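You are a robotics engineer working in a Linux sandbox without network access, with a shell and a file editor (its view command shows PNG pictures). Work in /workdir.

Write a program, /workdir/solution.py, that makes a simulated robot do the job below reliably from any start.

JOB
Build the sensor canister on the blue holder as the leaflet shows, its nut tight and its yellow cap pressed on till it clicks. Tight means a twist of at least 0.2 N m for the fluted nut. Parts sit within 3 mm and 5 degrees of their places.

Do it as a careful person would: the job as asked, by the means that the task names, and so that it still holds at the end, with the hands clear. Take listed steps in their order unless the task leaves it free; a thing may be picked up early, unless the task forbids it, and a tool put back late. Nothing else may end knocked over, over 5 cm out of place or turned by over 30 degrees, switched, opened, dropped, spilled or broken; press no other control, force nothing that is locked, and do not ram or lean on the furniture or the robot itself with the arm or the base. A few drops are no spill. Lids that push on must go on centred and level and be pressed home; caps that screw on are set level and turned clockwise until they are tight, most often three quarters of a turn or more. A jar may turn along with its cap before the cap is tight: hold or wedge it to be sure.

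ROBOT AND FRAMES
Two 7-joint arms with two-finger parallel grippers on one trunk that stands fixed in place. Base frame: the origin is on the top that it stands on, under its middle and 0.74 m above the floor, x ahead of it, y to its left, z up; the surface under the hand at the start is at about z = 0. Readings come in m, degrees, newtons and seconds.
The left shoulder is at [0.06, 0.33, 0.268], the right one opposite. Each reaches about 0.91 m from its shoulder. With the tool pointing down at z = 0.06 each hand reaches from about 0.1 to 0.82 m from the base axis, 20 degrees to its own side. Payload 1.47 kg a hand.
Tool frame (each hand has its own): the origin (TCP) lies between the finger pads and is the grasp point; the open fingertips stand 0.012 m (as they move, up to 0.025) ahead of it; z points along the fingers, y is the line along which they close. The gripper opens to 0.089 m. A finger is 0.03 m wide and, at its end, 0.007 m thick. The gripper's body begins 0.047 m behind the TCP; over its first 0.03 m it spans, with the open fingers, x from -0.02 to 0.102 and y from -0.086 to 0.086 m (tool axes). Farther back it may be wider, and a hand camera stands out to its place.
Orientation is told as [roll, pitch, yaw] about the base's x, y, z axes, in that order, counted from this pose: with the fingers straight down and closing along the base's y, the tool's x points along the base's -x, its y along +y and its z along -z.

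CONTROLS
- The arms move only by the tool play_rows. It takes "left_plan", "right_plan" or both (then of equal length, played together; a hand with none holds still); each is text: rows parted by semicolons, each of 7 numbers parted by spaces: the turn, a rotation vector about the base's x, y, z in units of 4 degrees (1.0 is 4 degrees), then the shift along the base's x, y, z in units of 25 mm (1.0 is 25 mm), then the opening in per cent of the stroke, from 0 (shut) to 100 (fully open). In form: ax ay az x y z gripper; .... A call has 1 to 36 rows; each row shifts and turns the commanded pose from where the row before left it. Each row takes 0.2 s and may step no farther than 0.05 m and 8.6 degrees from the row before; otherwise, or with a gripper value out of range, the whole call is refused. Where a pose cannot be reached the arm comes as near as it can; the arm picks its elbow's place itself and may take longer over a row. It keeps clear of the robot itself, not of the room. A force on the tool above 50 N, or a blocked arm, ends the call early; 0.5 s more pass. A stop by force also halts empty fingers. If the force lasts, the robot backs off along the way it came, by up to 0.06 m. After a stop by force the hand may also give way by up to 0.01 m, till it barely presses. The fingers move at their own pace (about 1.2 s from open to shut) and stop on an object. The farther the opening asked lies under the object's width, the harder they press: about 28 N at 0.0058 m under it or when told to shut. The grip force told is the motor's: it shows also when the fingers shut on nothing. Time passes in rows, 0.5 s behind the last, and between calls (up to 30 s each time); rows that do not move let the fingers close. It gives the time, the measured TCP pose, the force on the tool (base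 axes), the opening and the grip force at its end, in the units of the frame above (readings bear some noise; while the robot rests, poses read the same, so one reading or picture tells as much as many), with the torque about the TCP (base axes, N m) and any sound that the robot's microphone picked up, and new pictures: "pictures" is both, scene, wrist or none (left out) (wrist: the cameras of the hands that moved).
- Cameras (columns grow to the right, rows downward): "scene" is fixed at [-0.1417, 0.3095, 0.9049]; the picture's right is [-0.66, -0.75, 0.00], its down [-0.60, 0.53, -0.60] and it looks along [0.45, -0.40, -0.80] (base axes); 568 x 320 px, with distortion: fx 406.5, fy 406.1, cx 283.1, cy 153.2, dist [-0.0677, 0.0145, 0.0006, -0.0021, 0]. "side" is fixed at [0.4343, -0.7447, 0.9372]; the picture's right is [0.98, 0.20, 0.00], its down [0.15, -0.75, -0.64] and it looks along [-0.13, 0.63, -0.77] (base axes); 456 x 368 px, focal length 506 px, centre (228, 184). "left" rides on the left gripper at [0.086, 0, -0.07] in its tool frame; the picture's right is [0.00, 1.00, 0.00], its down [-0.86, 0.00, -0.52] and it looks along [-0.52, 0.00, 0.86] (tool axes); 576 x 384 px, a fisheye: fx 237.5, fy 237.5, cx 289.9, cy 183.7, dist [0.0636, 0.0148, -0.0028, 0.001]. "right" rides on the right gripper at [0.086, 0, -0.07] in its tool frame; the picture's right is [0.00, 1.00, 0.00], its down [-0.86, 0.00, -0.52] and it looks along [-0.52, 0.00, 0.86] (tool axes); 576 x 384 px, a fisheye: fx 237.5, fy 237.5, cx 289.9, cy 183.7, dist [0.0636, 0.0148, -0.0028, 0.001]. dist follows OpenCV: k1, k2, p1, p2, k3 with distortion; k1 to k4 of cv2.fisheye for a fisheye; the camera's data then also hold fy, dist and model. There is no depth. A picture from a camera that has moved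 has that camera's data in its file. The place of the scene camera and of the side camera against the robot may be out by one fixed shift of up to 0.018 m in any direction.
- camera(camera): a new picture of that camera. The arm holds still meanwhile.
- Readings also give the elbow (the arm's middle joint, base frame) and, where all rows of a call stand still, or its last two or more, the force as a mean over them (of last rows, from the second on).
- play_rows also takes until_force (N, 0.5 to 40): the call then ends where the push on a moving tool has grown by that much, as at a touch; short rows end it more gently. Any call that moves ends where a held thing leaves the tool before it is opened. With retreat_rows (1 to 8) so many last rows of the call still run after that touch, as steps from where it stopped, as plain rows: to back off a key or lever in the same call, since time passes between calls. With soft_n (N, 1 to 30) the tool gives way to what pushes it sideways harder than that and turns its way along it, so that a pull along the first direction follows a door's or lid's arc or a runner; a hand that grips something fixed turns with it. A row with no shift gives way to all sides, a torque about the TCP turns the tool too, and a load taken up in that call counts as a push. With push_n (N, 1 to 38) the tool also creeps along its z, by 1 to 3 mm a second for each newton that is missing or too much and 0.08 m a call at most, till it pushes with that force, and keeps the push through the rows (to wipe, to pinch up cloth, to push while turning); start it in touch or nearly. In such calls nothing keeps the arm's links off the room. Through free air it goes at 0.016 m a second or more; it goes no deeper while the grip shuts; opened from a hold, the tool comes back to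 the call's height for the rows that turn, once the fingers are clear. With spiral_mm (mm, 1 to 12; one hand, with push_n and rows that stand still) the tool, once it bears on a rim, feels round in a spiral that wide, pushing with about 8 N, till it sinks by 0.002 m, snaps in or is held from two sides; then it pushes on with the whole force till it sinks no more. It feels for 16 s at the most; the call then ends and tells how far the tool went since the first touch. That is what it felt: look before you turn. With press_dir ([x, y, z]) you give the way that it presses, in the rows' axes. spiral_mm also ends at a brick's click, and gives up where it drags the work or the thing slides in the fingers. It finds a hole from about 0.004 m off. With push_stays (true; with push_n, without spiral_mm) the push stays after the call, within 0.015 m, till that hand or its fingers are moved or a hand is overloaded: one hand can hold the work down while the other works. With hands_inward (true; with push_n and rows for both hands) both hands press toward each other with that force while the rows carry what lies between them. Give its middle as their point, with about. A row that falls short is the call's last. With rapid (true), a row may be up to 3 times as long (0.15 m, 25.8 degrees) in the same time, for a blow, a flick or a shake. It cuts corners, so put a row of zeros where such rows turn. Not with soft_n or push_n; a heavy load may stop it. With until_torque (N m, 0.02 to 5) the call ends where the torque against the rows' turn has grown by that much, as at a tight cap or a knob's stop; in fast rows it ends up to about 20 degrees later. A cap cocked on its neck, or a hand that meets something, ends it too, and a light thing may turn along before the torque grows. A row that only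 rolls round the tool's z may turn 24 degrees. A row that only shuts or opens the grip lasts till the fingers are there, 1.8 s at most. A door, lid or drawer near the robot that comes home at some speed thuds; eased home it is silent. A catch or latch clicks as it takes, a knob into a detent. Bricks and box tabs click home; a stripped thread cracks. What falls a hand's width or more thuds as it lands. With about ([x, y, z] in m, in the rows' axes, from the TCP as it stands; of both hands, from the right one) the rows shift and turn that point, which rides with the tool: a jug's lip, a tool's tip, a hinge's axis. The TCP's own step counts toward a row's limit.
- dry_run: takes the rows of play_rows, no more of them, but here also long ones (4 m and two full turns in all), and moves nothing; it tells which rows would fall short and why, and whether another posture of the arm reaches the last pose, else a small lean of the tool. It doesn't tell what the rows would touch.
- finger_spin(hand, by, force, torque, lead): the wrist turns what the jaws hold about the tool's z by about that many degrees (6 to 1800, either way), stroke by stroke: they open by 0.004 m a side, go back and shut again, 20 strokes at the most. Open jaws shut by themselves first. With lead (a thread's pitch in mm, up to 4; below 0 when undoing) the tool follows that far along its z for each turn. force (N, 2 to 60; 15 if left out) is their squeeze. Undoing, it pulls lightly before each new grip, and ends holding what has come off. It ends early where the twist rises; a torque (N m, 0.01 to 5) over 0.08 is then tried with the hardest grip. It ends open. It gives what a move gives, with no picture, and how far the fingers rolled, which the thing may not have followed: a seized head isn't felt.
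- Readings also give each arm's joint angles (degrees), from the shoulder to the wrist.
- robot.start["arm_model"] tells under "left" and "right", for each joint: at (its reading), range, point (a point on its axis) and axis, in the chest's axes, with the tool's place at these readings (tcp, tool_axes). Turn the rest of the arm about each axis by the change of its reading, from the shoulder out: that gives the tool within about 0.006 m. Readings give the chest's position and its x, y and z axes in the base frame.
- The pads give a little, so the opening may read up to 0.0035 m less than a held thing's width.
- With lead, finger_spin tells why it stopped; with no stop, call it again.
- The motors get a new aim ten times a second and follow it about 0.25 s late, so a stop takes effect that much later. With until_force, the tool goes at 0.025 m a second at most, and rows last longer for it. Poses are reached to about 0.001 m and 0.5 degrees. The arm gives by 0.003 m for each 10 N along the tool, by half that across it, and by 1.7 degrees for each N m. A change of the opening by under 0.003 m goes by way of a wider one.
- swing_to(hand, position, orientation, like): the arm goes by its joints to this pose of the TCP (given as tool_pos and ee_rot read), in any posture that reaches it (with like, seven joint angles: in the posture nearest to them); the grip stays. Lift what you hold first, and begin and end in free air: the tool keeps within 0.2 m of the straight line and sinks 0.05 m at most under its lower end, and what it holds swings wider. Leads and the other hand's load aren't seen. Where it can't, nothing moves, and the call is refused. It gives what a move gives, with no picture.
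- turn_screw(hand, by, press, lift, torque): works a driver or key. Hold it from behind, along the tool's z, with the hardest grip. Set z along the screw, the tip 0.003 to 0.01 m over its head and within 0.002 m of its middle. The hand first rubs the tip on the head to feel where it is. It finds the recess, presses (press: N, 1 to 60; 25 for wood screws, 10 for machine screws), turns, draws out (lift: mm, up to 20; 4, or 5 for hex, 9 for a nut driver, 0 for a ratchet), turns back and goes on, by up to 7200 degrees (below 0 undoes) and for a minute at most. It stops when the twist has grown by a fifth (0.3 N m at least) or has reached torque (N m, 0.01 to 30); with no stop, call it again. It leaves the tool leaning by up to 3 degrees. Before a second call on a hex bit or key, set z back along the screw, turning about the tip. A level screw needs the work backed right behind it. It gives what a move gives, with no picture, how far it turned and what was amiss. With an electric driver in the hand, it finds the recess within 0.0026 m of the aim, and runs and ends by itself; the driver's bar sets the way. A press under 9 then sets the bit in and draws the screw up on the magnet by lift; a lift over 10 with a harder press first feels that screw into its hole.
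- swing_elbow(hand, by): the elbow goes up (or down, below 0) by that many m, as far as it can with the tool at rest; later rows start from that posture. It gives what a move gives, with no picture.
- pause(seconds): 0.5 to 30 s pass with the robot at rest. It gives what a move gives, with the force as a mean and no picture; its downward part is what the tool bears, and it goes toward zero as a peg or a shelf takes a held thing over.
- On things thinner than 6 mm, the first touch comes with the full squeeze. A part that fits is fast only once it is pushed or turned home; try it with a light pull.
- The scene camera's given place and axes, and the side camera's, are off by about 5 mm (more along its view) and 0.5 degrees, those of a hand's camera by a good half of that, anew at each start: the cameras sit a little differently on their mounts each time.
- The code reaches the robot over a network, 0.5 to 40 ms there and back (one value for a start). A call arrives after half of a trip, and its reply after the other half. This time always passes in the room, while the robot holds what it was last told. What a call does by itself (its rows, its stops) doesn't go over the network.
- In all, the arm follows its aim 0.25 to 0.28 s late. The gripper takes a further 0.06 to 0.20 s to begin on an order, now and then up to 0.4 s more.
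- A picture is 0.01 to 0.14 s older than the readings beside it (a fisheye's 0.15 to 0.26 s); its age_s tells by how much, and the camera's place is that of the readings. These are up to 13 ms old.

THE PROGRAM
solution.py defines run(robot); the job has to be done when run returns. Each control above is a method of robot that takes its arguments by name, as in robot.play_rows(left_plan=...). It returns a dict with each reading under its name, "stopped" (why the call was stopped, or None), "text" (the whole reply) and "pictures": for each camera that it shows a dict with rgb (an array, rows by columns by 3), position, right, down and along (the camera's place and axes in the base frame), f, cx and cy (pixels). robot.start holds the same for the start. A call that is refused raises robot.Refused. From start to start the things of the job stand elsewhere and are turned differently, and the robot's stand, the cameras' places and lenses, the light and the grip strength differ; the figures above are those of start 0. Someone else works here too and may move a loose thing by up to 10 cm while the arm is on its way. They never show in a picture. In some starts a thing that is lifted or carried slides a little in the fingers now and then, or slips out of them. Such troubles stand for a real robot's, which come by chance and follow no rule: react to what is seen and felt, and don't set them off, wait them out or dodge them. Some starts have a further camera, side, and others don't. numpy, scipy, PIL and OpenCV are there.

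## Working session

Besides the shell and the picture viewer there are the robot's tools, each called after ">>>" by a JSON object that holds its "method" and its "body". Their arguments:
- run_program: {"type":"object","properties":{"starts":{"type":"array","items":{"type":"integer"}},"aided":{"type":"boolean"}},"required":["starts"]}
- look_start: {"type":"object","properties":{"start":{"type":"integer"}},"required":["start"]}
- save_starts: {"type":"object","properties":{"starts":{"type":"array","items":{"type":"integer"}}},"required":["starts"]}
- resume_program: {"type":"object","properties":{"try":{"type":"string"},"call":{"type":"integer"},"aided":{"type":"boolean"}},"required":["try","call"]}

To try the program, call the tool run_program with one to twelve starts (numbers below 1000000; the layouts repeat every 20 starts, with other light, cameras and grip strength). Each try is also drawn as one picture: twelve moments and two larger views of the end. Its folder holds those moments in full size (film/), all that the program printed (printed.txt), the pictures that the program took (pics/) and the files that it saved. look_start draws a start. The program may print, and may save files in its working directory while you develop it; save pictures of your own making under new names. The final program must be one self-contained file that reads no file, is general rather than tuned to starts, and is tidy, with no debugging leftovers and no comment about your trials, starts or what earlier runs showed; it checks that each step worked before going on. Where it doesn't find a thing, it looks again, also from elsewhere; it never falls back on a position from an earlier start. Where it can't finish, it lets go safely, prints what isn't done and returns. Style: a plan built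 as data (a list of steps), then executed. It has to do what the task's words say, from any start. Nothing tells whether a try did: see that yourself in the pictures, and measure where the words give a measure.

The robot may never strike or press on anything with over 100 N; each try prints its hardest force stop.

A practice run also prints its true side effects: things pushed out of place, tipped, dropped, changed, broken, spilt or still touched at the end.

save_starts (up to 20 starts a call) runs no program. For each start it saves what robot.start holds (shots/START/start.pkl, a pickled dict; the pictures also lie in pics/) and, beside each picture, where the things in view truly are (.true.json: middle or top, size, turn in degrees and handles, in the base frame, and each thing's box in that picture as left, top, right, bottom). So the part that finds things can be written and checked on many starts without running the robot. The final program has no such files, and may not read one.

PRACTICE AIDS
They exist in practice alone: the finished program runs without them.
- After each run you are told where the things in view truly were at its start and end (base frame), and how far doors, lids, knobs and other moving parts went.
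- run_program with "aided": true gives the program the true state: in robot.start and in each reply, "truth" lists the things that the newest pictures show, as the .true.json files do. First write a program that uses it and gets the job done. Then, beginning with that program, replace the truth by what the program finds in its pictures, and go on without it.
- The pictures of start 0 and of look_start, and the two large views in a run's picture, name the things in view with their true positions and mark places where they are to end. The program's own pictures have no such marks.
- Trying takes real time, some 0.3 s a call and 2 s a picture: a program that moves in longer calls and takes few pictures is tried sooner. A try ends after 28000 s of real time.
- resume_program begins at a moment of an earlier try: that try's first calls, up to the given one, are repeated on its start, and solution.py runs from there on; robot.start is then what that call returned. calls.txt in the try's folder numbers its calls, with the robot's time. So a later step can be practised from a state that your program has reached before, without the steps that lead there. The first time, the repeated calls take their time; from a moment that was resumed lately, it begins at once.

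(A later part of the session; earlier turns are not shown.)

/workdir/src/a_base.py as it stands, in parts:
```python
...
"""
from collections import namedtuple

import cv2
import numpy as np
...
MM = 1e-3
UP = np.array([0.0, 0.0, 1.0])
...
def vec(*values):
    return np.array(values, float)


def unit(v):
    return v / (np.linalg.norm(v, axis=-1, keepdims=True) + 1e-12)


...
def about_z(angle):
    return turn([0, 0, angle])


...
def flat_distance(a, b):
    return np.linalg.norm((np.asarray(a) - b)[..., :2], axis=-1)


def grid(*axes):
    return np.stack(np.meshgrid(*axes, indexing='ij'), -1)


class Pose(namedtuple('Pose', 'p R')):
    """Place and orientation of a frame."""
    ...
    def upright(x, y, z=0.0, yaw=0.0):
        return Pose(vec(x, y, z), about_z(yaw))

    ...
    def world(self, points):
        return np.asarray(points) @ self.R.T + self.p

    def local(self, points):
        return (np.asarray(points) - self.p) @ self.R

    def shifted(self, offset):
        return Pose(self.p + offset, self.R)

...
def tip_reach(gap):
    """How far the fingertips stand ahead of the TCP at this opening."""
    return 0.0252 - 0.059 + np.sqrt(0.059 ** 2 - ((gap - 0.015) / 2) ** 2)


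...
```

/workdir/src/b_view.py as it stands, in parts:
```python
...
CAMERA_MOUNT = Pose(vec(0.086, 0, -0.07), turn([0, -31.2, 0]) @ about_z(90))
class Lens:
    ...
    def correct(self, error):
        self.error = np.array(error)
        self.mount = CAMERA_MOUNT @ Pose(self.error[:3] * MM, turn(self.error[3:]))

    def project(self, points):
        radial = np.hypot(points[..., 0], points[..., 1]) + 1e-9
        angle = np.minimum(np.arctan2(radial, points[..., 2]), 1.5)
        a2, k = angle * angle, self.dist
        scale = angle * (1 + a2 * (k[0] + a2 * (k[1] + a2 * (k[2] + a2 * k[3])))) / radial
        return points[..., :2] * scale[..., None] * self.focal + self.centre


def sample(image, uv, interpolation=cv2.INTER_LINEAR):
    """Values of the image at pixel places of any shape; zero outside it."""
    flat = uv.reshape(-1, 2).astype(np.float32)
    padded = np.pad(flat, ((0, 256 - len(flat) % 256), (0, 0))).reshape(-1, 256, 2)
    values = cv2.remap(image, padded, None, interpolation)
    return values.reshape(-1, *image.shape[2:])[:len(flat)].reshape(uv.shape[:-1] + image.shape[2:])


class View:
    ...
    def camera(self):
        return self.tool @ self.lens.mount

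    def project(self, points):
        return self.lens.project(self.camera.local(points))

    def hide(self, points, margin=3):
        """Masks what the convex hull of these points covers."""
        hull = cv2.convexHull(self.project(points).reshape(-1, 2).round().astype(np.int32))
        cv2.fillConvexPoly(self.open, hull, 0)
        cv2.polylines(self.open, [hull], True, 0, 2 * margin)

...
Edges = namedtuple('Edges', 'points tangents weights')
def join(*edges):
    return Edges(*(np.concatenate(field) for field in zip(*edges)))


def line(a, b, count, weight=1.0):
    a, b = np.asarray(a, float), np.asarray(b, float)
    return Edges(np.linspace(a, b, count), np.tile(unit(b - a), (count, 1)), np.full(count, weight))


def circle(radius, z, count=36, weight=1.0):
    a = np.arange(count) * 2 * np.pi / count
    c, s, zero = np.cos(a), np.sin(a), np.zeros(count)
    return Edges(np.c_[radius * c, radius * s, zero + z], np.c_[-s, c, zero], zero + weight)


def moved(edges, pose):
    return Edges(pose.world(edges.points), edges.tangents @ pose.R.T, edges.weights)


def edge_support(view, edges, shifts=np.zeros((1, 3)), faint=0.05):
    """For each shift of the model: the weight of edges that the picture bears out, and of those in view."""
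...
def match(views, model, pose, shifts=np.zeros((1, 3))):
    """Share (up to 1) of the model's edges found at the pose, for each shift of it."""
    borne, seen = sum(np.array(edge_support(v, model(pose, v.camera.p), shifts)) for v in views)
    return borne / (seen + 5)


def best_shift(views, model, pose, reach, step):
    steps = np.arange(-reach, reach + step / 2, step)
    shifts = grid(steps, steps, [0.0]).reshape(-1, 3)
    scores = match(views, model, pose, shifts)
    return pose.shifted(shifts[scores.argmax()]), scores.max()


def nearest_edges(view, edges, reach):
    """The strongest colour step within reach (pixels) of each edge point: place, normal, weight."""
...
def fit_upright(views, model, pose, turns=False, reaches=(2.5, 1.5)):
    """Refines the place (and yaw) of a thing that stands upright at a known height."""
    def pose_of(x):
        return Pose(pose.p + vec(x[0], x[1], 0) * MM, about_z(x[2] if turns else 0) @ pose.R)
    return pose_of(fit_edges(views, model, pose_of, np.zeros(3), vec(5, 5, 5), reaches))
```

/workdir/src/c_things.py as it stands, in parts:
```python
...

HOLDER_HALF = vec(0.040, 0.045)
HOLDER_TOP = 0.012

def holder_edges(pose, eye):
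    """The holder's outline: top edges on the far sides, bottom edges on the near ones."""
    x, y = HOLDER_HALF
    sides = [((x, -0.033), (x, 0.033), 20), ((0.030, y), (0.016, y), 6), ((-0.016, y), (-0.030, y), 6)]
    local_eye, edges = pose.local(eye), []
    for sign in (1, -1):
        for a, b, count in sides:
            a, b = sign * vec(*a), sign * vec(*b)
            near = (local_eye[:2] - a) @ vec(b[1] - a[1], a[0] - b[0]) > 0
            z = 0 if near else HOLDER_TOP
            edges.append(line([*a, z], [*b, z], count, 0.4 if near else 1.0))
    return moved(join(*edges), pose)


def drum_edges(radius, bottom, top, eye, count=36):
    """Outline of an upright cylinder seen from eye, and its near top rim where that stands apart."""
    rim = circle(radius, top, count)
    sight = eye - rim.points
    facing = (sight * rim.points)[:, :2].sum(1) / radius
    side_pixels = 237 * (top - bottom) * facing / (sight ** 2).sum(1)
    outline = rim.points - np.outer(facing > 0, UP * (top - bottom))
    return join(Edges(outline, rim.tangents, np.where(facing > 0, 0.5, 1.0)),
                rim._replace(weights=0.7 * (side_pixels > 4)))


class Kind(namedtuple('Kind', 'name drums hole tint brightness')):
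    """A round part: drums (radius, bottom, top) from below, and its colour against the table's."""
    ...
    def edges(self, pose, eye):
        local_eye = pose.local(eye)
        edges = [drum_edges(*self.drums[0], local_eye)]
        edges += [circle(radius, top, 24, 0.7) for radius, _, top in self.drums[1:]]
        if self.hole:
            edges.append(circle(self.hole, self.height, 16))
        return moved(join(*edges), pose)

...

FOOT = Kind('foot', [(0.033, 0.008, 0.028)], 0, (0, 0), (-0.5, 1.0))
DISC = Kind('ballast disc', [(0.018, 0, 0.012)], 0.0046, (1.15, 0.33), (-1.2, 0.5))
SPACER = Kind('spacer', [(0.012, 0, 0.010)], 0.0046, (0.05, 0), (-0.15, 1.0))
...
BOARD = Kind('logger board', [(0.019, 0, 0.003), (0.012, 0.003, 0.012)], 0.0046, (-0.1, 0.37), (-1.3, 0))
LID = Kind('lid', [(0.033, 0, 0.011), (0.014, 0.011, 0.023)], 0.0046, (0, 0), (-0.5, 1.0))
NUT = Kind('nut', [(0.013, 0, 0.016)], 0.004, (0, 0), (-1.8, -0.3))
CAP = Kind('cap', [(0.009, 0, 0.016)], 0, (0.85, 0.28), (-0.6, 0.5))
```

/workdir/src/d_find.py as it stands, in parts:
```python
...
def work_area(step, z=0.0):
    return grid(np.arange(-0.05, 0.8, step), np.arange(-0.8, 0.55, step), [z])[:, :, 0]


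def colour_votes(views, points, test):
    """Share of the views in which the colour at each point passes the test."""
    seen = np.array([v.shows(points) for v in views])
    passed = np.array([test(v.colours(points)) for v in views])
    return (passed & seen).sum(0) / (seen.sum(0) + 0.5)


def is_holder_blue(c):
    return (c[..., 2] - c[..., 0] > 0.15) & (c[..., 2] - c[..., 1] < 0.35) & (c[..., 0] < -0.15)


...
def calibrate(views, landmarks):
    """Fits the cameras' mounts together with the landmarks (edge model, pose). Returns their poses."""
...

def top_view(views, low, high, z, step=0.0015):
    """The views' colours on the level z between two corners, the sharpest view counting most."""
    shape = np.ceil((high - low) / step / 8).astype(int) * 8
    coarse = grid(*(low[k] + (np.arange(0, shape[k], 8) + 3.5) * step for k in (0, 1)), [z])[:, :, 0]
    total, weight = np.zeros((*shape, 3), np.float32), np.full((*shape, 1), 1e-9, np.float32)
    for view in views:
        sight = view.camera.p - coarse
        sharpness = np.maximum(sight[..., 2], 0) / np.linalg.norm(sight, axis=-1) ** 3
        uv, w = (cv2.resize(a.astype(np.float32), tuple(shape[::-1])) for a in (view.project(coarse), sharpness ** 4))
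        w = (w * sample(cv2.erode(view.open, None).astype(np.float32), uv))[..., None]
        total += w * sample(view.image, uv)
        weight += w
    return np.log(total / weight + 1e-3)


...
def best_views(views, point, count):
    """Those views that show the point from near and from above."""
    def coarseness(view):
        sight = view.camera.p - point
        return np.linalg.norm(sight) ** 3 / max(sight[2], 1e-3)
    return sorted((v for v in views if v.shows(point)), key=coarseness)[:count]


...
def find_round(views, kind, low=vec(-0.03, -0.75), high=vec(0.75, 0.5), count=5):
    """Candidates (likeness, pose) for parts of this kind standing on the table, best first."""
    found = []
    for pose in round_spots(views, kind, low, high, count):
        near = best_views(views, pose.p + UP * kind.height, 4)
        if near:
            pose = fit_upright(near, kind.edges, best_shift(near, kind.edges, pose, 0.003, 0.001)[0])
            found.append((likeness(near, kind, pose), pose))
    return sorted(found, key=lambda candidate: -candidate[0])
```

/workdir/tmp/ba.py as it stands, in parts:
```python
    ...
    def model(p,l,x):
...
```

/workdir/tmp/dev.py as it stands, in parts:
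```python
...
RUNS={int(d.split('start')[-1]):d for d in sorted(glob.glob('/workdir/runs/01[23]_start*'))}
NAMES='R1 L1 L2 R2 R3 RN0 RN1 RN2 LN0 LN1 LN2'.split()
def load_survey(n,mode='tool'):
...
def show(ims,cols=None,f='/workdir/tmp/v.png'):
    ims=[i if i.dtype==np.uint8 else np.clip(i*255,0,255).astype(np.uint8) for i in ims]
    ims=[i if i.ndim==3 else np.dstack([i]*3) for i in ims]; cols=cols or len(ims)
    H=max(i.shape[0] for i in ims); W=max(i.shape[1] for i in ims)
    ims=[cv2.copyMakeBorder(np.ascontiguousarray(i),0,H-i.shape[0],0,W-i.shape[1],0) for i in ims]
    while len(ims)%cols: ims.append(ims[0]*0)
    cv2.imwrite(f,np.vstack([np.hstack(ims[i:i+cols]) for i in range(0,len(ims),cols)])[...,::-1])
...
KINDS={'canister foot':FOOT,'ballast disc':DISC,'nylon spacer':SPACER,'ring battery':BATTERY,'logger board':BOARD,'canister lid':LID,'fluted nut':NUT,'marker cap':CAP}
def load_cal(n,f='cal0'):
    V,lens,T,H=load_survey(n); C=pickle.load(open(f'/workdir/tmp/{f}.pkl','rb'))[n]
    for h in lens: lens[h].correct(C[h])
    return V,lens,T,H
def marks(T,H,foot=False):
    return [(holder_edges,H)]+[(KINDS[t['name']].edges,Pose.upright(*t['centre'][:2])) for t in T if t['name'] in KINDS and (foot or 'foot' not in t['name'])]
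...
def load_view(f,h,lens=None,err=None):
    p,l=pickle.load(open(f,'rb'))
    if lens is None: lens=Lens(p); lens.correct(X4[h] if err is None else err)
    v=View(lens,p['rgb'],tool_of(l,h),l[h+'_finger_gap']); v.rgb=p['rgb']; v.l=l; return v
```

View /workdir/tmp/v.png

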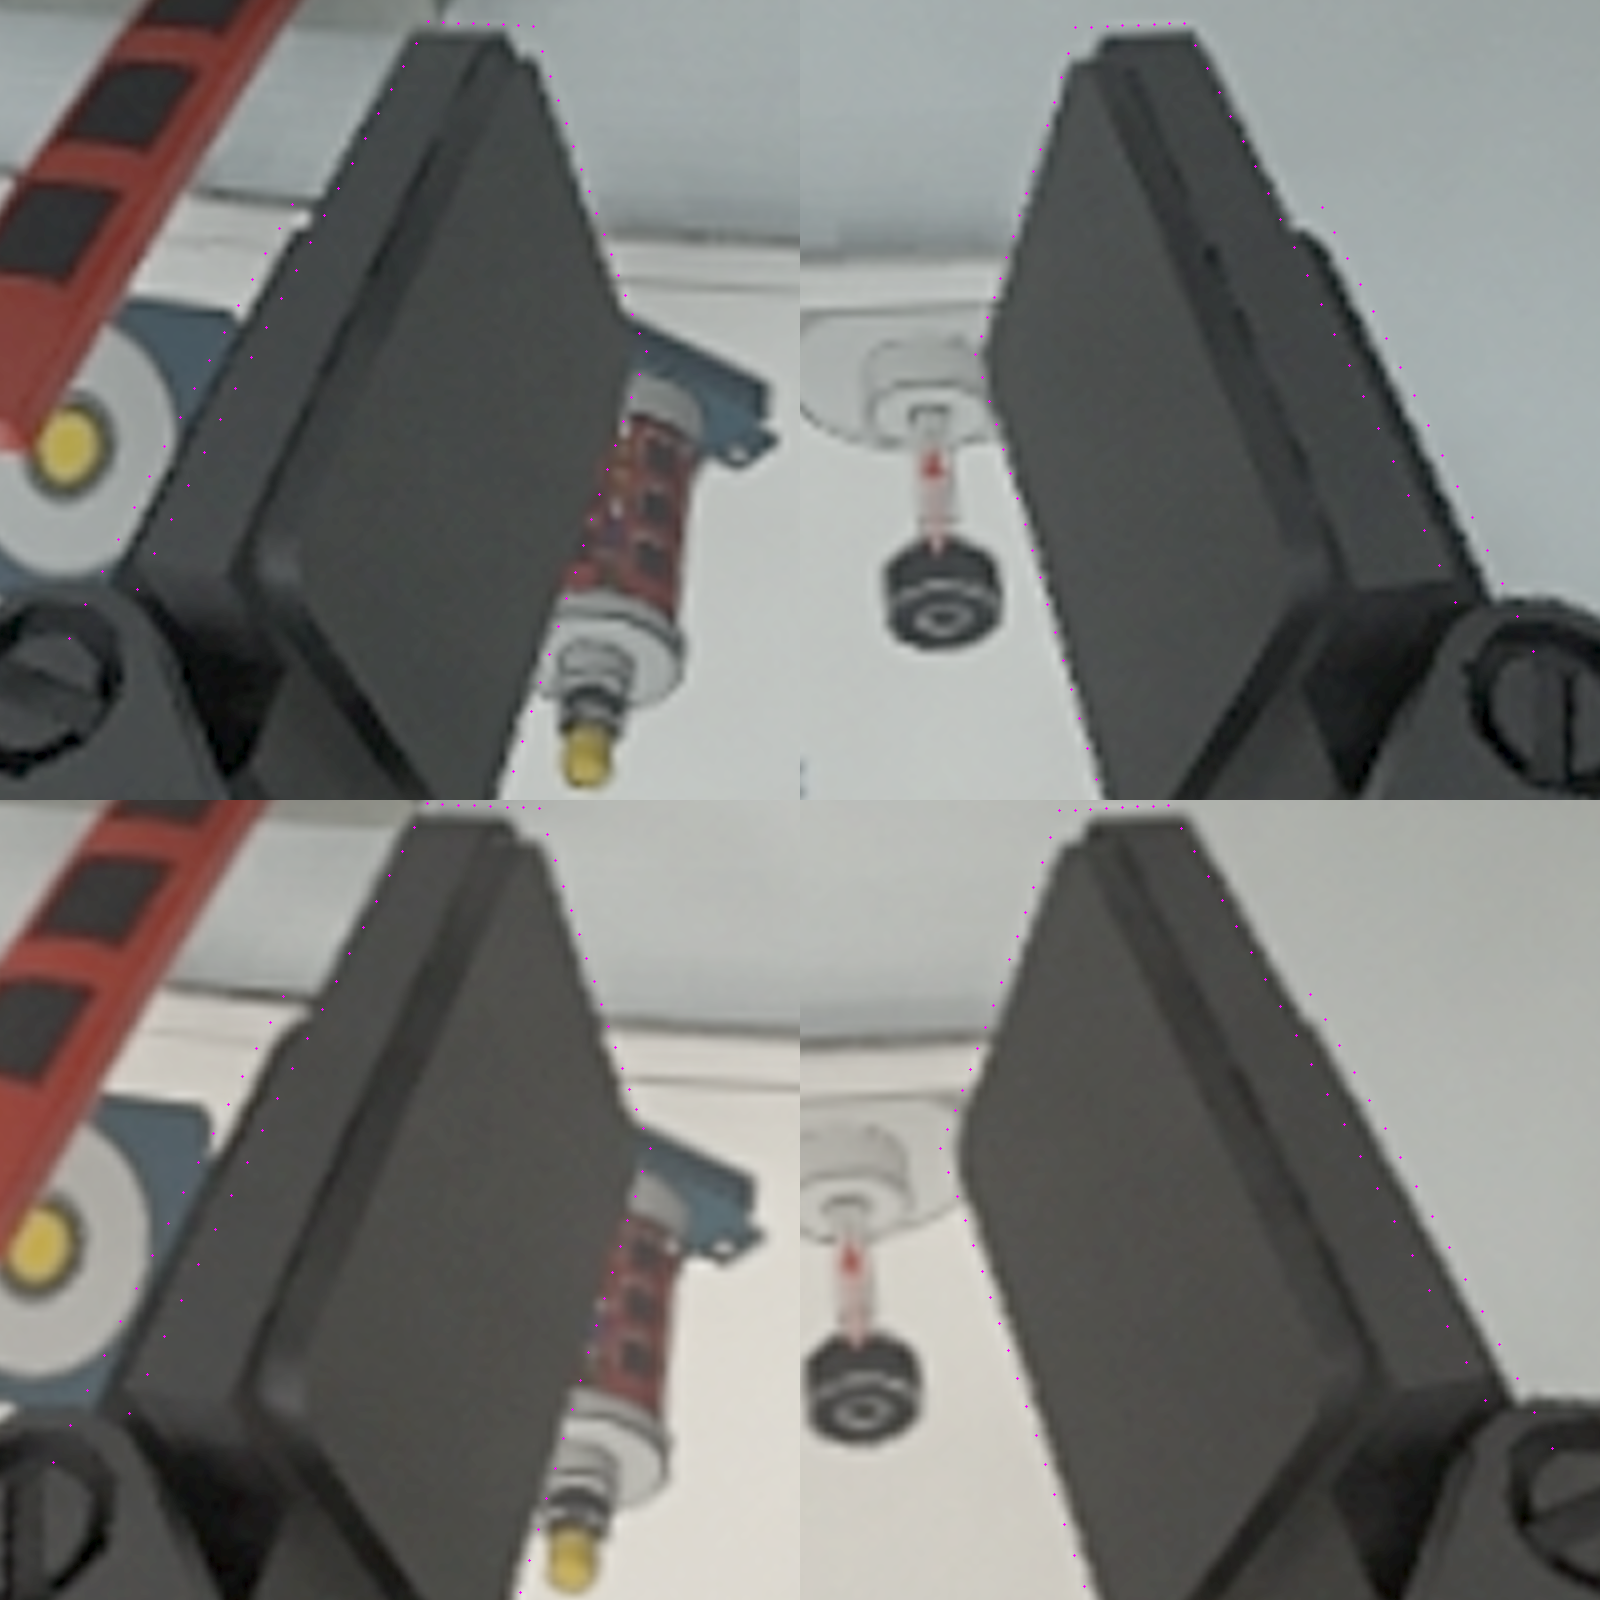

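```bash
cd /workdir; cat > tmp/t.py <<'E'
exec(open('/workdir/tmp/dev.py').read())
import collections
_,_,T,H=load_survey(4)
g=0.0444; tip=tip_reach(2*g)
R=collections.defaultdict(list)
for h in ('left','right'):
    lens=load_view(f'runs/005_start4/{h[0]}0.pkl',h).lens
    V=[load_view(f'runs/005_start4/{h[0]}{i}.pkl',h,lens) for i in range(12)]
    L=marks(T,H); P=calibrate(V,L); P=calibrate(V,list(zip([l[0] for l in L],P)))
    print(h,lens.error,P[0].yaw,np.array([(p.p-l[1].p)[:2]*1000 for p,l in zip(P,L)]).ravel())
    pv=[]
    for v in V:
      A=[];B=[]
      for (m,_),p in zip(L,P):
        e=m(p,v.camera.p); uv,nn,w=nearest_edges(v,e,2); r=((uv-v.project(e.points))*nn).sum(1)
        loc=p.local(e.points); out=unit(loc*[1,1,0]); sc=((v.project(e.points+out*1e-3)-v.project(e.points))*nn).sum(1)
        name=m.__self__.name if hasattr(m,'__self__') else 'holder'
        for i in np.flatnonzero((w>0.25)&(np.abs(sc)>0.7)):
            rad=np.hypot(*loc[i,:2]) if name!='holder' else np.abs(loc[i,:2]).max()
            near=((v.camera.p-e.points[i])@out[i])/(v.camera.p[2])
            R[name,round(rad*1000),round(loc[i,2]*1000)].append((r[i]/sc[i],near,1/abs(sc[i])))
        A+=list(nn[w>0.3]); B+=list(r[w>0.3])
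      A=np.array(A);B=np.array(B); pv.append(least_squares(lambda x:A@x-B,[0,0],loss='soft_l1',f_scale=0.3).x)
    print(np.array(pv).T)
    for s in (-1,1):
        E=[line([0.012,s*g,tip],[-0.011,s*g,tip],12),line([-0.015,s*g,tip-0.005],[-0.015,s*g,tip-0.033],12),line([0.015,s*(g+0.003),tip],[0.015,s*(g+0.006),tip],12),line([0.015,s*(g+0.007),tip-0.003],[0.015,s*(g+0.007),tip-0.011],12)]
        out=[]
        for e,d in zip(E,([0,1,0],[0,1,0],[0,0,1],[0,1,0])):
            rr=[]
            for v in V:
                v.open=v.field; w=moved(e,v.tool); uv,nn,_=nearest_edges(v,w,2.5); r=((uv-v.project(w.points))*nn).sum(1)
                sc=((v.project(v.tool.world(e.points+np.array(d)*[1,s,1]*1e-3))-v.project(w.points))*nn).sum(1); rr.append(r/sc)
            rr=np.median(rr,0); out.append((rr[:4].mean(),rr[-4:].mean()))
        print(h,s,np.array(out).ravel())
for k in sorted(R):
    a=np.array(R[k]); X=np.c_[np.ones(len(a)),-a[:,1]]
    f=least_squares(lambda x:X@x-a[:,0],[0,0],loss='soft_l1',f_scale=0.3)
    print(k,len(a),'median dr %.2f'%np.median(a[:,0]),'dr,dz',f.x,'mad %.2f'%np.median(np.abs(f.fun)))
E
python tmp/t.py
```

```text
left [ 3.36 -1.35  0.41 -0.28  0.18 -0.08] 0.03786540236353003 [-0.41  0.17 -0.58 -0.81 -0.24  0.25 -0.88 -0.62 -0.44  0.02 -0.38 -0.11 -0.04  0.66  0.39  0.04  0.97  1.03]
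[[-0.04  0.15 -0.04  0.22 -0.21 -0.24 -0.15  0.25 -0.11  0.2  -0.07  0.06]
 [ 0.28 -0.16  0.13 -0.14  0.08  0.07  0.23  0.02 -0.07  0.11 -0.03  0.14]]
left -1 [ 0.6   0.83 -0.03 -0.06 -1.51  0.23  0.31  0.31]
left 1 [ 1.06  1.02  0.41  0.46 -1.66 -1.61  0.77  0.8 ]
right [-2.24 -0.62  5.18  0.23  0.18 -0.01] -0.034904245100890983 [-0.35  0.   -0.27 -0.71 -0.03  0.16 -0.69 -0.66 -0.46 -0.04 -0.29  0.07  0.27  0.57  0.33 -0.26  1.04  0.69]
[[ 0.06 -0.07 -0.03  0.04  0.14 -0.08 -0.05  0.07 -0.1  -0.02 -0.25  0.11]
 [ 0.24 -0.13 -0.07 -0.05  0.35 -0.03  0.17  0.02 -0.11 -0.07  0.19  0.27]]
right -1 [0.41 0.92 0.07 0.02 0.42 0.34 0.39 0.37]
right 1 [ 0.91  1.42  0.59  0.54 -1.81 -1.84  0.89  0.94]
('ballast disc', 5, 12) 274 median dr -0.02 dr,dz [-0.04 -0.22] mad 0.28
('ballast disc', 18, 0) 278 median dr -0.55 dr,dz [-0.14  0.9 ] mad 0.17
('ballast disc', 18, 12) 424 median dr -0.12 dr,dz [-0.05 -0.41] mad 0.27
('battery', 5, 14) 321 median dr -0.00 dr,dz [-0.02 -0.16] mad 0.18
('battery', 18, 0) 332 median dr -0.38 dr,dz [-0.2   0.47] mad 0.16
('battery', 18, 14) 578 median dr -0.21 dr,dz [-0.21 -0.04] mad 0.18
('cap', 9, 0) 20 median dr -0.49 dr,dz [-0.16  1.02] mad 0.53
('cap', 9, 16) 24 median dr -0.99 dr,dz [-0.47 -1.46] mad 0.30
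('holder', 40, 0) 80 median dr -0.60 dr,dz [-0.59  0.2 ] mad 0.11
('holder', 40, 12) 780 median dr 0.20 dr,dz [-0.1   1.36] mad 0.32
('holder', 45, 0) 127 median dr -0.52 dr,dz [-0.15  0.89] mad 0.33
('holder', 45, 12) 336 median dr 0.75 dr,dz [0.13 1.54] mad 0.27
('lid', 5, 23) 301 median dr -0.15 dr,dz [-0.16  0.1 ] mad 0.19
('lid', 14, 23) 444 median dr -0.26 dr,dz [-0.24 -0.13] mad 0.19
('lid', 33, 0) 206 median dr -0.43 dr,dz [-0.51 -0.07] mad 0.44
('lid', 33, 11) 488 median dr -0.59 dr,dz [-0.34 -0.76] mad 0.24
('logger board', 5, 12) 312 median dr -0.12 dr,dz [-0.11 -0.02] mad 0.24
('logger board', 12, 12) 450 median dr -0.23 dr,dz [-0.21  0.09] mad 0.27
('logger board', 19, 0) 347 median dr -0.34 dr,dz [-0.2   0.28] mad 0.20
('logger board', 19, 3) 274 median dr -0.50 dr,dz [-0.46 -0.02] mad 0.27
('nut', 4, 16) 224 median dr 0.47 dr,dz [0.47 0.12] mad 0.18
('nut', 13, 0) 215 median dr -0.49 dr,dz [-0.97 -2.43] mad 0.84
('nut', 13, 16) 393 median dr -0.44 dr,dz [-0.44  0.08] mad 0.22
('spacer', 5, 10) 139 median dr -0.19 dr,dz [-0.24 -0.13] mad 0.21
('spacer', 12, 0) 126 median dr -0.13 dr,dz [-0.81 -1.37] mad 0.69
('spacer', 12, 10) 163 median dr -0.16 dr,dz [-0.2   0.08] mad 0.23
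```

```bash
cd /workdir; python - <<'E'
s=open('src/c_things.py').read()
s=s.replace("HOLDER_TOP = 0.012","HOLDER_TOP = 0.0138").replace("z = 0 if near else HOLDER_TOP","z = BEVEL if near else HOLDER_TOP")
s=s.replace("HOLDER_HALF =","BEVEL = 0.0008\nHOLDER_HALF =")
s=s.replace("    rim = circle(radius, top, count)\n","    rim = circle(radius - BEVEL / 4, top, count)\n")
s=s.replace("UP * (top - bottom))","UP * (top - bottom - BEVEL))").replace("np.where(facing > 0, 0.5, 1.0)","np.where(facing > 0, 0.15 + 0.35 * (side_pixels > 4), 1.0)")
s=s.replace("circle(radius, top, 24, 0.7)","circle(radius - BEVEL / 4, top, 24, 0.7)")
s=s.replace("[(0.013, 0, 0.016)], 0.004,","[(0.0128, 0, 0.016)], 0.0045,").replace("(0.033, 0, 0.011), (0.014, 0.011, 0.023)","(0.033, 0, 0.010), (0.014, 0.010, 0.023)").replace("0.0046","0.0045")
open('src/c_things.py','w').write(s)
s=open('tmp/t.py').read()
s=s.replace("line([0.015,s*(g+0.003),tip],[0.015,s*(g+0.006),tip],12)","line([0.015,s*(g+0.003),tip-0.0017],[0.015,s*(g+0.006),tip-0.0017],12)")
open('tmp/t.py','w').write(s)
E
python tmp/t.py
```

```text
left [ 3.34 -1.21  0.06 -0.27  0.18 -0.06] 0.17156392973367376 [-0.18 -0.   -0.84 -0.51 -0.16  0.4  -0.71 -0.29 -0.57  0.01 -0.57  0.07  0.28  0.62  0.35 -0.16  1.03  1.36]
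[[-0.09  0.17 -0.02  0.18 -0.16 -0.18 -0.16  0.24 -0.16  0.18 -0.15  0.05]
 [ 0.13 -0.15  0.06 -0.17 -0.01 -0.    0.26 -0.   -0.11  0.15 -0.15  0.11]]
left -1 [ 0.76  1.09  0.06  0.07 -0.51 -0.58  0.38  0.45]
left 1 [ 0.83  1.16  0.37  0.4  -0.23 -0.19  0.73  0.8 ]
right [-2.19 -0.57  4.89  0.22  0.17  0.  ] 0.12985446625026645 [-0.06 -0.09 -0.47 -0.51  0.01  0.25 -0.57 -0.41 -0.57 -0.05 -0.45  0.2   0.54  0.54  0.3  -0.45  0.76  0.86]
[[ 0.   -0.07 -0.04  0.02  0.12  0.06 -0.04  0.07 -0.17 -0.03 -0.17  0.11]
 [ 0.03 -0.16 -0.14 -0.12  0.27 -0.05  0.14 -0.   -0.11 -0.11  0.08  0.21]]
right -1 [ 0.63  1.08  0.11  0.06 -0.59 -0.61  0.44  0.45]
right 1 [ 0.42  1.6   0.64  0.61 -0.27 -0.33  0.93  1.  ]
('ballast disc', 4, 12) 146 median dr 0.13 dr,dz [0.14 0.  ] mad 0.25
('ballast disc', 5, 12) 128 median dr 0.06 dr,dz [-0.02 -0.17] mad 0.32
('ballast disc', 18, 1) 130 median dr -0.09 dr,dz [0.05 0.21] mad 0.14
('ballast disc', 18, 12) 425 median dr 0.15 dr,dz [ 0.17 -0.28] mad 0.27
('battery', 4, 14) 184 median dr 0.08 dr,dz [ 0.08 -0.09] mad 0.17
('battery', 5, 14) 140 median dr 0.09 dr,dz [ 0.09 -0.05] mad 0.18
('battery', 18, 1) 209 median dr 0.14 dr,dz [ 0.08 -0.11] mad 0.15
('battery', 18, 14) 576 median dr 0.02 dr,dz [0.01 0.08] mad 0.19
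('cap', 9, 16) 24 median dr -0.67 dr,dz [-0.23 -1.04] mad 0.29
('holder', 40, 1) 80 median dr -0.17 dr,dz [-0.16  0.05] mad 0.07
('holder', 40, 14) 784 median dr -0.02 dr,dz [-0.11  0.23] mad 0.24
('holder', 45, 1) 128 median dr -0.02 dr,dz [-0.06  0.22] mad 0.19
('holder', 45, 14) 336 median dr 0.04 dr,dz [ 0.25 -0.46] mad 0.19
('lid', 4, 23) 105 median dr -0.02 dr,dz [-0.02  0.13] mad 0.17
('lid', 5, 23) 197 median dr -0.04 dr,dz [-0.05 -0.03] mad 0.17
('lid', 14, 23) 446 median dr -0.04 dr,dz [-0.02 -0.21] mad 0.18
('lid', 33, 1) 80 median dr 0.20 dr,dz [ 0.19 -0.01] mad 0.26
('lid', 33, 10) 457 median dr -0.05 dr,dz [-0.1   0.25] mad 0.23
('logger board', 4, 12) 118 median dr -0.01 dr,dz [-0.03  0.01] mad 0.22
('logger board', 5, 12) 195 median dr -0.02 dr,dz [0.01 0.1 ] mad 0.25
('logger board', 12, 12) 451 median dr -0.05 dr,dz [-0.02  0.18] mad 0.25
('logger board', 19, 3) 272 median dr -0.23 dr,dz [-0.19 -0.08] mad 0.25
('nut', 4, 16) 110 median dr -0.03 dr,dz [-0.02  0.2 ] mad 0.18
('nut', 5, 16) 113 median dr -0.05 dr,dz [-0.04  0.16] mad 0.18
('nut', 13, 1) 123 median dr -1.37 dr,dz [0.23 3.8 ] mad 0.33
('nut', 13, 16) 391 median dr -0.02 dr,dz [-0.02  0.15] mad 0.21
('spacer', 4, 10) 112 median dr -0.12 dr,dz [-0.15 -0.15] mad 0.20
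('spacer', 5, 10) 27 median dr -0.05 dr,dz [-0.08 -0.09] mad 0.16
('spacer', 12, 1) 29 median dr 0.71 dr,dz [2.44 2.13] mad 0.35
('spacer', 12, 10) 164 median dr 0.01 dr,dz [0.02 0.07] mad 0.22
```

```bash
cd /workdir; python - <<'E'
s=open('src/c_things.py').read()
s=s.replace('''FOOT = Kind('foot', [(0.033, 0.008, 0.028)], 0, (0, 0), (-0.5, 1.0))
''','''class Foot(Kind):
    """The foot: a drum with six slots, the first on its x axis, and the rod."""

    def edges(self, pose, eye):
        local_eye, top = pose.local(eye), self.height
        arc = circle(0.030, top, 60)
        slot = join(line([0.0214, -0.009, top], [0.0214, 0.009, top], 5),
                    Edges(*(field[[-3, -1, 1, 3]] for field in arc)),
                    *(line([0.0235, y, top], [0.026, y, top], 2) for y in (-0.0118, 0.0118)))
        slots = [moved(slot, Pose.upright(0, 0, 0, yaw)) for yaw in range(0, 360, 60)]
        return moved(join(drum_edges(*self.drums[0], local_eye), *slots), pose)

    def face(self):
        return circle(0.013, self.height, 16).points


FOOT = Foot('foot', [(0.033, 0.008, 0.028)], 0, (0, 0), (-0.5, 1.0))
''')
s+='''
ROD_RADIUS, ROD_LENGTH = 0.004, 0.157
STAVE_LENGTH, STAVE_WIDTH, STAVE_THICKNESS = 0.100, 0.021, 0.007
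STAVE_SECTION = vec((-3.5, -10.4), (1.5, -10.4), (3.3, 0), (1.5, 10.4), (-3.5, 10.4)) * MM
RACK_PLACES = grid([-0.03, 0.03], [-0.055, 0, 0.055], [0.004]).reshape(-1, 3)
RACK_BOX = vec((-0.052, -0.082, 0), (0.052, 0.082, 0.022))
LEAFLET_WIDTH, LEAFLET_SLOPE = 0.42, vec(0.1855, 0, 0.265)


def stave_edges(pose, eye):
    """Outline of a stave above the rack's base; its origin is at its lower end, its pads face its x."""
    corners = np.c_[STAVE_SECTION, np.full(len(STAVE_SECTION), STAVE_LENGTH)]
    following = np.roll(corners, -1, 0)
    facing = np.cross(pose.local(eye) - corners, following - corners)[:, 2] > 0
    edges = []
    for a, b, seen, seen_before in zip(corners, following, facing, np.roll(facing, 1)):
        edges.append(line(0.8 * a + 0.2 * b, 0.2 * a + 0.8 * b, 2 + int(np.linalg.norm(b - a) / 0.007), 0.3 if seen else 1))
        if seen != seen_before:
            edges.append(line(a - UP * 0.075, a - UP * 0.005, 10))
    return moved(join(*edges), pose)


def rack_edges(pose, eye):
    return join(*(stave_edges(pose @ Pose.upright(*place, 180), eye) for place in RACK_PLACES))


def leaflet_edges(pose, eye):
    """The sheet's outline; its origin is the middle of its lower edge and it leans along its x."""
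    side = vec(0, LEAFLET_WIDTH / 2, 0)
    return moved(join(line(-0.95 * side, 0.95 * side, 30),
                      *(line(s * side, s * side + LEAFLET_SLOPE, 20) for s in (1, -1))), pose)


def finger_edges(tool, eye):
    """Outline of the fully open fingers, as the hand's own camera sees it."""
    strokes = [((12, 45.05, 12.2), (-11, 45.6, 12.2), 10), ((-15, 44.7, 7), (-15, 44.7, -21), 12),
               ((15, 48, 10.1), (15, 51, 10.1), 5), ((15, 52.05, 8), (15, 52.05, 1), 5)]
    return moved(join(*(line(vec(*a) * (MM, s * MM, MM), vec(*b) * (MM, s * MM, MM), count)
                        for a, b, count in strokes for s in (1, -1))), tool)


def is_holder_blue(c):
    return (c[..., 2] - c[..., 0] > 0.15) & (c[..., 2] - c[..., 1] < 0.35) & (c[..., 0] < -0.15)


def is_stave_red(c):
    return (c[..., 0] - c[..., 1] > 0.35) & (c[..., 1] - c[..., 2] < 0.25)
'''
open('src/c_things.py','w').write(s)

s=open('src/b_view.py').read()
s=s.replace('''    def hide(self, points, margin=3):''','''    def unmasked(self):
        """The same view with the hand not masked."""
        twin = copy(self)
        twin.open = self.field.copy()
        return twin

    def hide(self, points, margin=3):''')
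open('src/b_view.py','w').write(s)
s=open('src/a_base.py').read()
s=s.replace("from collections import namedtuple\n","from collections import namedtuple\nfrom copy import copy\n")
open('src/a_base.py','w').write(s)

s=open('src/d_find.py').read()
a=s.index('def is_holder_blue'); b=s.index('def top_view')
s=s[:a]+'''def sight_fingers(views):
    """Shifts one camera's mount until the open fingers appear where they are."""
    views, lens = [v.unmasked() for v in views], views[0].lens
    for reach, step in ((9, 1.0), (1, 0.25)):
        steps = np.arange(-reach, reach + step / 2, step)
        errors = grid(steps, steps, steps).reshape(-1, 3)
        score = sum(edge_support(v, finger_edges(v.tool, None), -errors * MM @ (v.tool @ CAMERA_MOUNT).R.T, 0.3)[0]
                    for v in views[:2])
        lens.correct(lens.error + np.r_[errors[score.argmax()], 0, 0, 0])


def calibrate(views, landmarks):
    """Fits the cameras' mounts to the open fingers and to landmarks (edge model, pose). Returns their poses."""
    lenses = list(dict.fromkeys(v.lens for v in views))
    spread = np.r_[np.tile([5, 5, 5, 0.5, 0.5, 0.5], len(lenses)), np.tile([20, 20, 5], len(landmarks))]
    x = np.concatenate([lens.error for lens in lenses] + [np.zeros(3 * len(landmarks))])

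    def poses_of(y):
        for k, lens in enumerate(lenses):
            lens.correct(y[6 * k:6 * k + 6])
        return [Pose(pose.p + vec(dx, dy, 0) * MM, about_z(yaw) @ pose.R)
                for (_, pose), (dx, dy, yaw) in zip(landmarks, y[6 * len(lenses):].reshape(-1, 3))]

    for reach in (3, 1.5, 1.5):
        poses, sightings = poses_of(x), []
        for view in views:
            shapes = [model(pose, view.camera.p) for (model, _), pose in zip(landmarks, poses)]
            fingers = finger_edges(view.tool, None)
            found = zip(nearest_edges(view, join(*shapes), reach), nearest_edges(view.unmasked(), fingers, reach))
            sightings.append((view, [pose.local(e.points) for pose, e in zip(poses, shapes)], fingers.points,
                              *map(np.concatenate, found)))

        def misses(y):
            at, parts = poses_of(y), [y / spread]
            for view, local_points, finger_points, uv, normals, weights in sightings:
                points = np.concatenate([pose.world(p) for pose, p in zip(at, local_points)] + [finger_points])
                parts.append(((view.project(points) - uv) * normals).sum(1) * weights)
            return np.concatenate(parts)

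        x = least_squares(misses, x, loss='soft_l1', f_scale=0.3, x_scale=spread, max_nfev=8).x
    return poses_of(x)


def coloured_patch(views, test, z, width):
    """Middle of the square of this width on the level z that shows most of a colour, and that share."""
    points = work_area(0.005, z)
    votes = ndimage.uniform_filter(colour_votes(views, points, test) ** 2, int(width / 0.005))
    return points[votes >= 0.9 * votes.max()].mean(0), votes.max()


def best_pose(views, model, x, y, yaws, reach, step, z=0.0):
    pose, _ = max((best_shift(views, model, Pose.upright(x, y, z, yaw), reach, step) for yaw in yaws),
                  key=lambda trial: trial[1])
    return fit_upright(views, model, pose, turns=True)


def find_holder(views):
    """The holder's pose, its x pointing away from the robot, or None."""
    middle, share = coloured_patch(views, is_holder_blue, HOLDER_TOP, 0.065)
    near = best_views(views, middle, 3)
    if share < 0.2 or not near:
        return None
    pose = best_pose(near, holder_edges, *middle[:2], range(-72, 108, 6), 0.016, 0.002)
    return pose if match(near, holder_edges, pose)[0] > 0.35 else None


def find_rack(views, holder):
    """The pose of the rack with its six staves, or None."""
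    middle, _ = coloured_patch(views, is_stave_red, 0.09, 0.15)
    near = best_views(views, middle, 4)
    if not near:
        return None
    pose = best_pose(near, rack_edges, *middle[:2], (holder.yaw, holder.yaw + 90), 0.045, 0.003)
    return pose if match(near, rack_edges, pose)[0] > 0.25 else None


def find_leaflet(views, holder):
    """The pose of the leaflet that stands behind the holder, or None."""
    def lower_edge(pose, eye):
        return moved(line([0, -0.15, 0], [0, 0.15, 0], 30), pose)

    def slide(model, pose, axis, distances):
        shifts = np.outer(distances, pose.R[:, axis])
        scores = match(views, model, pose, shifts)
        return pose.shifted(shifts[scores.argmax()]), scores.max()

    pose, _ = max((slide(lower_edge, holder @ Pose.upright(0, 0, 0, yaw), 0, np.arange(0.07, 0.3, 0.0015))
                   for yaw in np.arange(-15, 15.1, 0.75)), key=lambda trial: trial[1])
    pose, _ = slide(leaflet_edges, pose, 1, np.arange(-0.25, 0.25, 0.0015))
    pose = fit_upright(views, leaflet_edges, pose, turns=True)
    return pose if match(views, leaflet_edges, pose)[0] > 0.3 else None


def bare_table(view):
    """Mask of the pixels that show the empty table."""
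    image = np.log(cv2.GaussianBlur(view.image, (0, 0), 1.0))
    slope = np.hypot(cv2.Sobel(image, -1, 1, 0), cv2.Sobel(image, -1, 0, 1)).max(-1) / 8
    tint = cv2.blur(np.ptp(cv2.blur(image, (3, 3)), axis=-1), (3, 3))
    regions, count = ndimage.label(ndimage.binary_erosion((slope < 0.03) & (tint < 0.08) & (view.open > 0)))
    sizes = np.bincount(regions.ravel())
    sizes[0] = 0
    return ndimage.binary_dilation(regions == sizes.argmax()).astype(np.uint8)


def clutter_heights(views, cells, levels):
    """How high things may stand on each cell: up to the first level that a sight of the bare table crosses."""
    masks = [bare_table(v) for v in views]
    heights, hidden = np.zeros(len(cells)), np.arange(len(cells))
    for level, above in zip(levels, levels[1:]):
        points = cells[hidden] + UP * level
        hidden = hidden[sum(sample(mask, v.project(points), cv2.INTER_NEAREST) for v, mask in zip(views, masks)) == 0]
        heights[hidden] = above
    return heights


'''+s[b:]
s=s.replace('''            pose = fit_upright(near, kind.edges, best_shift(near, kind.edges, pose, 0.003, 0.001)[0])
''','''            yaws = range(0, 60, 5) if kind is FOOT else [0]
            pose = best_pose(near, kind.edges, *pose.p[:2], yaws, 0.003, 0.001)
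''')
open('src/d_find.py','w').write(s)
E
cat >> tmp/dev.py <<'E'
FAR=NAMES[:5]
E
cat > tmp/t.py <<'E'
exec(open('/workdir/tmp/dev.py').read())
CAL={}
for n in sorted(RUNS):
    V,lens,T,H=load_survey(n); t0=time.time(); F=[V[k] for k in FAR]
    for a in 'RL': sight_fingers([V[k] for k in FAR if k[0]==a])
    e0=lens['right'].error; t1=time.time()
    h=find_holder(F); L=[(holder_edges,h)]; out=''
    for name,k in KINDS.items():
        C=find_round(F,k,count=4); tr=[t['centre'] for t in T if t['name']==name]
        good=[s for s,p in C if min(flat_distance(p.p,c) for c in tr)<0.004]; bad=[s for s,p in C if min(flat_distance(p.p,c) for c in tr)>=0.004]
        out+=' %s %2d/%2d'%(k.name[-4:],100*min(good) if len(good)>=len(tr) else -1,100*max(bad+[0]))
        L+=[(k.edges,p) for s,p in C[:len(tr)]]
    t2=time.time(); P=calibrate(F,L); t3=time.time(); CAL[n]={h:l.error for h,l in lens.items()}
    r=find_rack(F,P[0]); lf=find_leaflet(F,P[0]); t4=time.time()
    rc=np.mean([t['centre'] for t in T if 'stave' in t['name']],0); tl=[t for t in T if t['name']=='leaflet']
    print(n,out,'| t',np.diff([t0,t1,t2,t3,t4]).round(0),'\n     H',(P[0].p-H.p)[:2]*1000,'%.2f'%(P[0].yaw-H.yaw),lens['right'].error,'rack',r and ((r.p-rc)[:2]*1000,round(r.yaw-H.yaw,1),match(F,rack_edges,r)),'leaf',lf and ([(lf.local(t['centre'])*1000,round(lf.yaw-t['yaw']-90,1)) for t in tl[:1]],match(F,leaflet_edges,lf)))
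pickle.dump(CAL,open('tmp/cal1.pkl','wb'))
E
python tmp/t.py | sed 's/array//g; s/np.float64//g'
```

```text
0  foot 45/24 disc -1/56 acer 50/49 tery 53/ 7 oard -1/57 lid 51/16 nut 55/38 cap 63/39 | t [2. 9. 4. 3.] 
     H [0.23 0.68] 0.34 [ 1.86 -4.36 -4.05 -0.    0.42  0.27] rack (([-0.58,  0.31]), (0.0), ([0.78])) leaf ([(([ 95.37,  -4.63, 133.  ]), (0.1))], ([0.61]))
1  foot 40/24 disc 72/10 acer 52/44 tery 69/ 7 oard 62/ 0 lid 54/15 nut 71/34 cap 59/36 | t [2. 9. 5. 3.] 
     H [-2.79  0.42] 0.40 [-2.49 -1.65 -2.43 -0.23  0.32 -0.18] rack (([-2.4 ,  1.47]), (0.1), ([0.76])) leaf ([(([ 98.82,  -6.55, 133.  ]), (0.5))], ([0.63]))
2  foot 50/24 disc 67/ 7 acer 74/40 tery 32/ 0 oard 79/ 0 lid 65/23 nut 77/52 cap 70/35 | t [2. 9. 7. 3.] 
     H [-1.78 -0.43] 0.63 [-0.57 -1.73 -1.48 -0.42  0.11  0.09] rack (([-1.21, -0.29]), (0.3), ([0.78])) leaf ([(([ 96.79,   3.26, 133.  ]), (-0.3))], ([0.56]))
3  foot 39/25 disc 57/ 3 acer 50/37 tery 54/ 4 oard 61/ 0 lid 59/15 nut -1/65 cap 68/43 | t [ 2. 11.  6.  2.] 
     H [-2.29  0.09] 0.61 [-2.7   2.08 -3.83 -0.09  0.19  0.17] rack (([-1.7,  0.7]), (0.3), ([0.78])) leaf ([(([ 97.74, -10.26, 133.  ]), (0.7))], ([0.63]))
4  foot 39/24 disc 58/ 5 acer 51/58 tery 50/ 3 oard 57/ 0 lid 62/13 nut 62/28 cap 62/40 | t [1. 9. 4. 2.] 
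     H [-1.68  0.42] 0.21 [-2.48 -1.04  5.53 -0.01  0.18  0.01] rack (([-1.92, -0.46]), (-0.3), ([0.74])) leaf ([(([ 96.94,  -4.72, 133.  ]), (0.2))], ([0.58]))
5  foot 54/23 disc 84/ 0 acer 80/19 tery 76/ 0 oard 71/ 0 lid 64/26 nut 80/21 cap 75/37 | t [2. 9. 4. 3.] 
     H [ 0.23 -0.02] 0.30 [ 1.97  3.67  2.95  0.03  0.28 -0.14] rack (([0.54, 0.73]), (0.3), ([0.82])) leaf ([(([ 92.49,  -1.51, 133.  ]), (0.4))], ([0.69]))
6  foot 33/25 disc 66/12 acer 55/49 tery 53/14 oard 56/ 0 lid -1/38 nut -1/34 cap -1/55 | t [2. 9. 4. 3.] 
     H [-0.3  0.4] 0.08 [ 3.62 -1.28 -4.17  0.17  0.28 -0.1 ] rack (([-0.93,  0.05]), (-0.4), ([0.71])) leaf ([(([ 95.62,  -6.37, 133.  ]), (-0.1))], ([0.59]))
7  foot 48/23 disc 79/ 5 acer 69/15 tery 78/ 0 oard 77/ 0 lid 58/14 nut 77/ 9 cap 52/34 | t [ 2. 10.  5.  3.] 
     H [-1.01 -0.66] 0.25 [ 0.93 -0.44  3.47  0.05  0.25 -0.09] rack (([-0.93, -0.07]), (0.2), ([0.6])) leaf ([(([ 94.81,  -0.82, 133.  ]), (-0.3))], ([0.62]))
8  foot 53/23 disc 60/ 2 acer 55/37 tery 62/ 3 oard 62/ 0 lid -1/43 nut 70/38 cap 67/39 | t [ 2. 10.  6.  2.] 
     H [-1.65 -0.08] 0.25 [ 1.45  0.04 -2.38  0.13  0.11  0.08] rack (([-0.96,  3.74]), (0.3), ([0.61])) leaf ([(([ 96.22,  -5.29, 133.  ]), (0.4))], ([0.67]))
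9  foot 46/21 disc 66/ 4 acer 69/50 tery 66/ 0 oard 63/ 0 lid 54/21 nut 72/27 cap 74/39 | t [1. 9. 5. 3.] 
     H [-0.62 -0.21] 0.37 [ 1.51 -0.91 -1.27 -0.04 -0.06  0.06] rack (([0.42, 0.48]), (0.4), ([0.83])) leaf ([(([ 95.53,   3.61, 133.  ]), (0.2))], ([0.59]))
10  foot 47/25 disc 55/ 5 acer -1/53 tery 55/ 9 oard 47/ 0 lid 49/13 nut 57/30 cap 67/33 | t [2. 8. 4. 2.] 
     H [-1.14  0.3 ] -0.05 [-2.92 -2.29 -4.97  0.07  0.14  0.16] rack (([-2.38,  0.83]), (-0.4), ([0.78])) leaf ([(([ 95.92,   2.97, 133.  ]), (0.1))], ([0.59]))
11  foot 55/23 disc 77/ 9 acer 80/33 tery 77/ 0 oard 75/ 0 lid 66/20 nut 72/22 cap 73/36 | t [1. 8. 4. 2.] 
     H [-1.52  0.13] 0.34 [ 3.41 -4.09  6.54 -0.26  0.23 -0.24] rack (([-1.58,  0.23]), (0.1), ([0.8])) leaf ([(([ 95.44,  -4.36, 133.  ]), (0.6))], ([0.62]))
12  foot 62/20 disc 78/ 2 acer 75/34 tery 70/ 3 oard 80/ 0 lid 50/20 nut 74/32 cap 69/40 | t [1. 9. 4. 2.] 
     H [-1.95  1.07] 0.36 [-0.6  -0.01  1.7  -0.08  0.21 -0.23] rack (([0.45, 1.93]), (0.3), ([0.7])) leaf ([(([ 94.34,  -2.85, 133.  ]), (0.6))], ([0.67]))
13  foot 63/31 disc 67/11 acer 59/48 tery 86/ 2 oard 80/ 0 lid 71/14 nut 76/17 cap 70/25 | t [1. 9. 4. 3.] 
     H [-1.88 -0.21] 0.34 [-0.03  3.51  1.96 -0.35  0.05 -0.03] rack (([-0.58,  0.34]), (0.5), ([0.82])) leaf ([(([ 96.81,   1.6 , 133.  ]), (0.1))], ([0.59]))
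14  foot 53/29 disc -1/76 acer -1/77 tery 77/ 0 oard -1/77 lid -1/72 nut 71/26 cap -1/74 | t [1. 8. 5. 3.] 
     H [-1.76 -0.7 ] 0.43 [ 1.21  0.6   2.61 -0.    0.34  0.07] rack (([-1.05, -0.71]), (0.2), ([0.84])) leaf ([(([ 97.07,  -3.9 , 133.  ]), (0.1))], ([0.61]))
18  foot 37/18 disc 55/ 1 acer 56/27 tery 59/ 0 oard 60/ 0 lid 45/16 nut 60/22 cap 54/38 | t [2. 9. 5. 3.] 
     H [-1.75 -0.4 ] 0.28 [-1.56 -0.01 -3.74  0.12  0.47  0.02] rack (([-1.12,  0.19]), (0.3), ([0.8])) leaf ([(([ 96.25,  -4.93, 133.  ]), (0.7))], ([0.56]))
```

```bash
cd /workdir; cat > tmp/t.py <<'E'
exec(open('/workdir/tmp/dev.py').read())
ims=[]
for n in (0,8,13,18):
    V,lens,T,H=load_cal(n,'cal1'); F=[V[k] for k in FAR]; t0=time.time()
    C=work_area(0.005); h=clutter_heights(F,C.reshape(-1,3),np.arange(0,0.3,0.01)).reshape(C.shape[:2]); print(time.time()-t0)
    for k in ('R1','L2'):
        im=V[k].rgb.copy(); im[...,1]=np.where(bare_table(V[k]),220,im[...,1]); ims.append(im)
    ims.append(cv2.resize(cv2.applyColorMap((np.sqrt(h/0.3)*255).astype(np.uint8),cv2.COLORMAP_JET)[::-1,::-1,::-1],(576,384),interpolation=cv2.INTER_NEAREST))
show(ims,3)
E
python tmp/t.py
```

```text
0.8586452007293701
0.7932159900665283
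0.9199879169464111
1.0966477394104004
```

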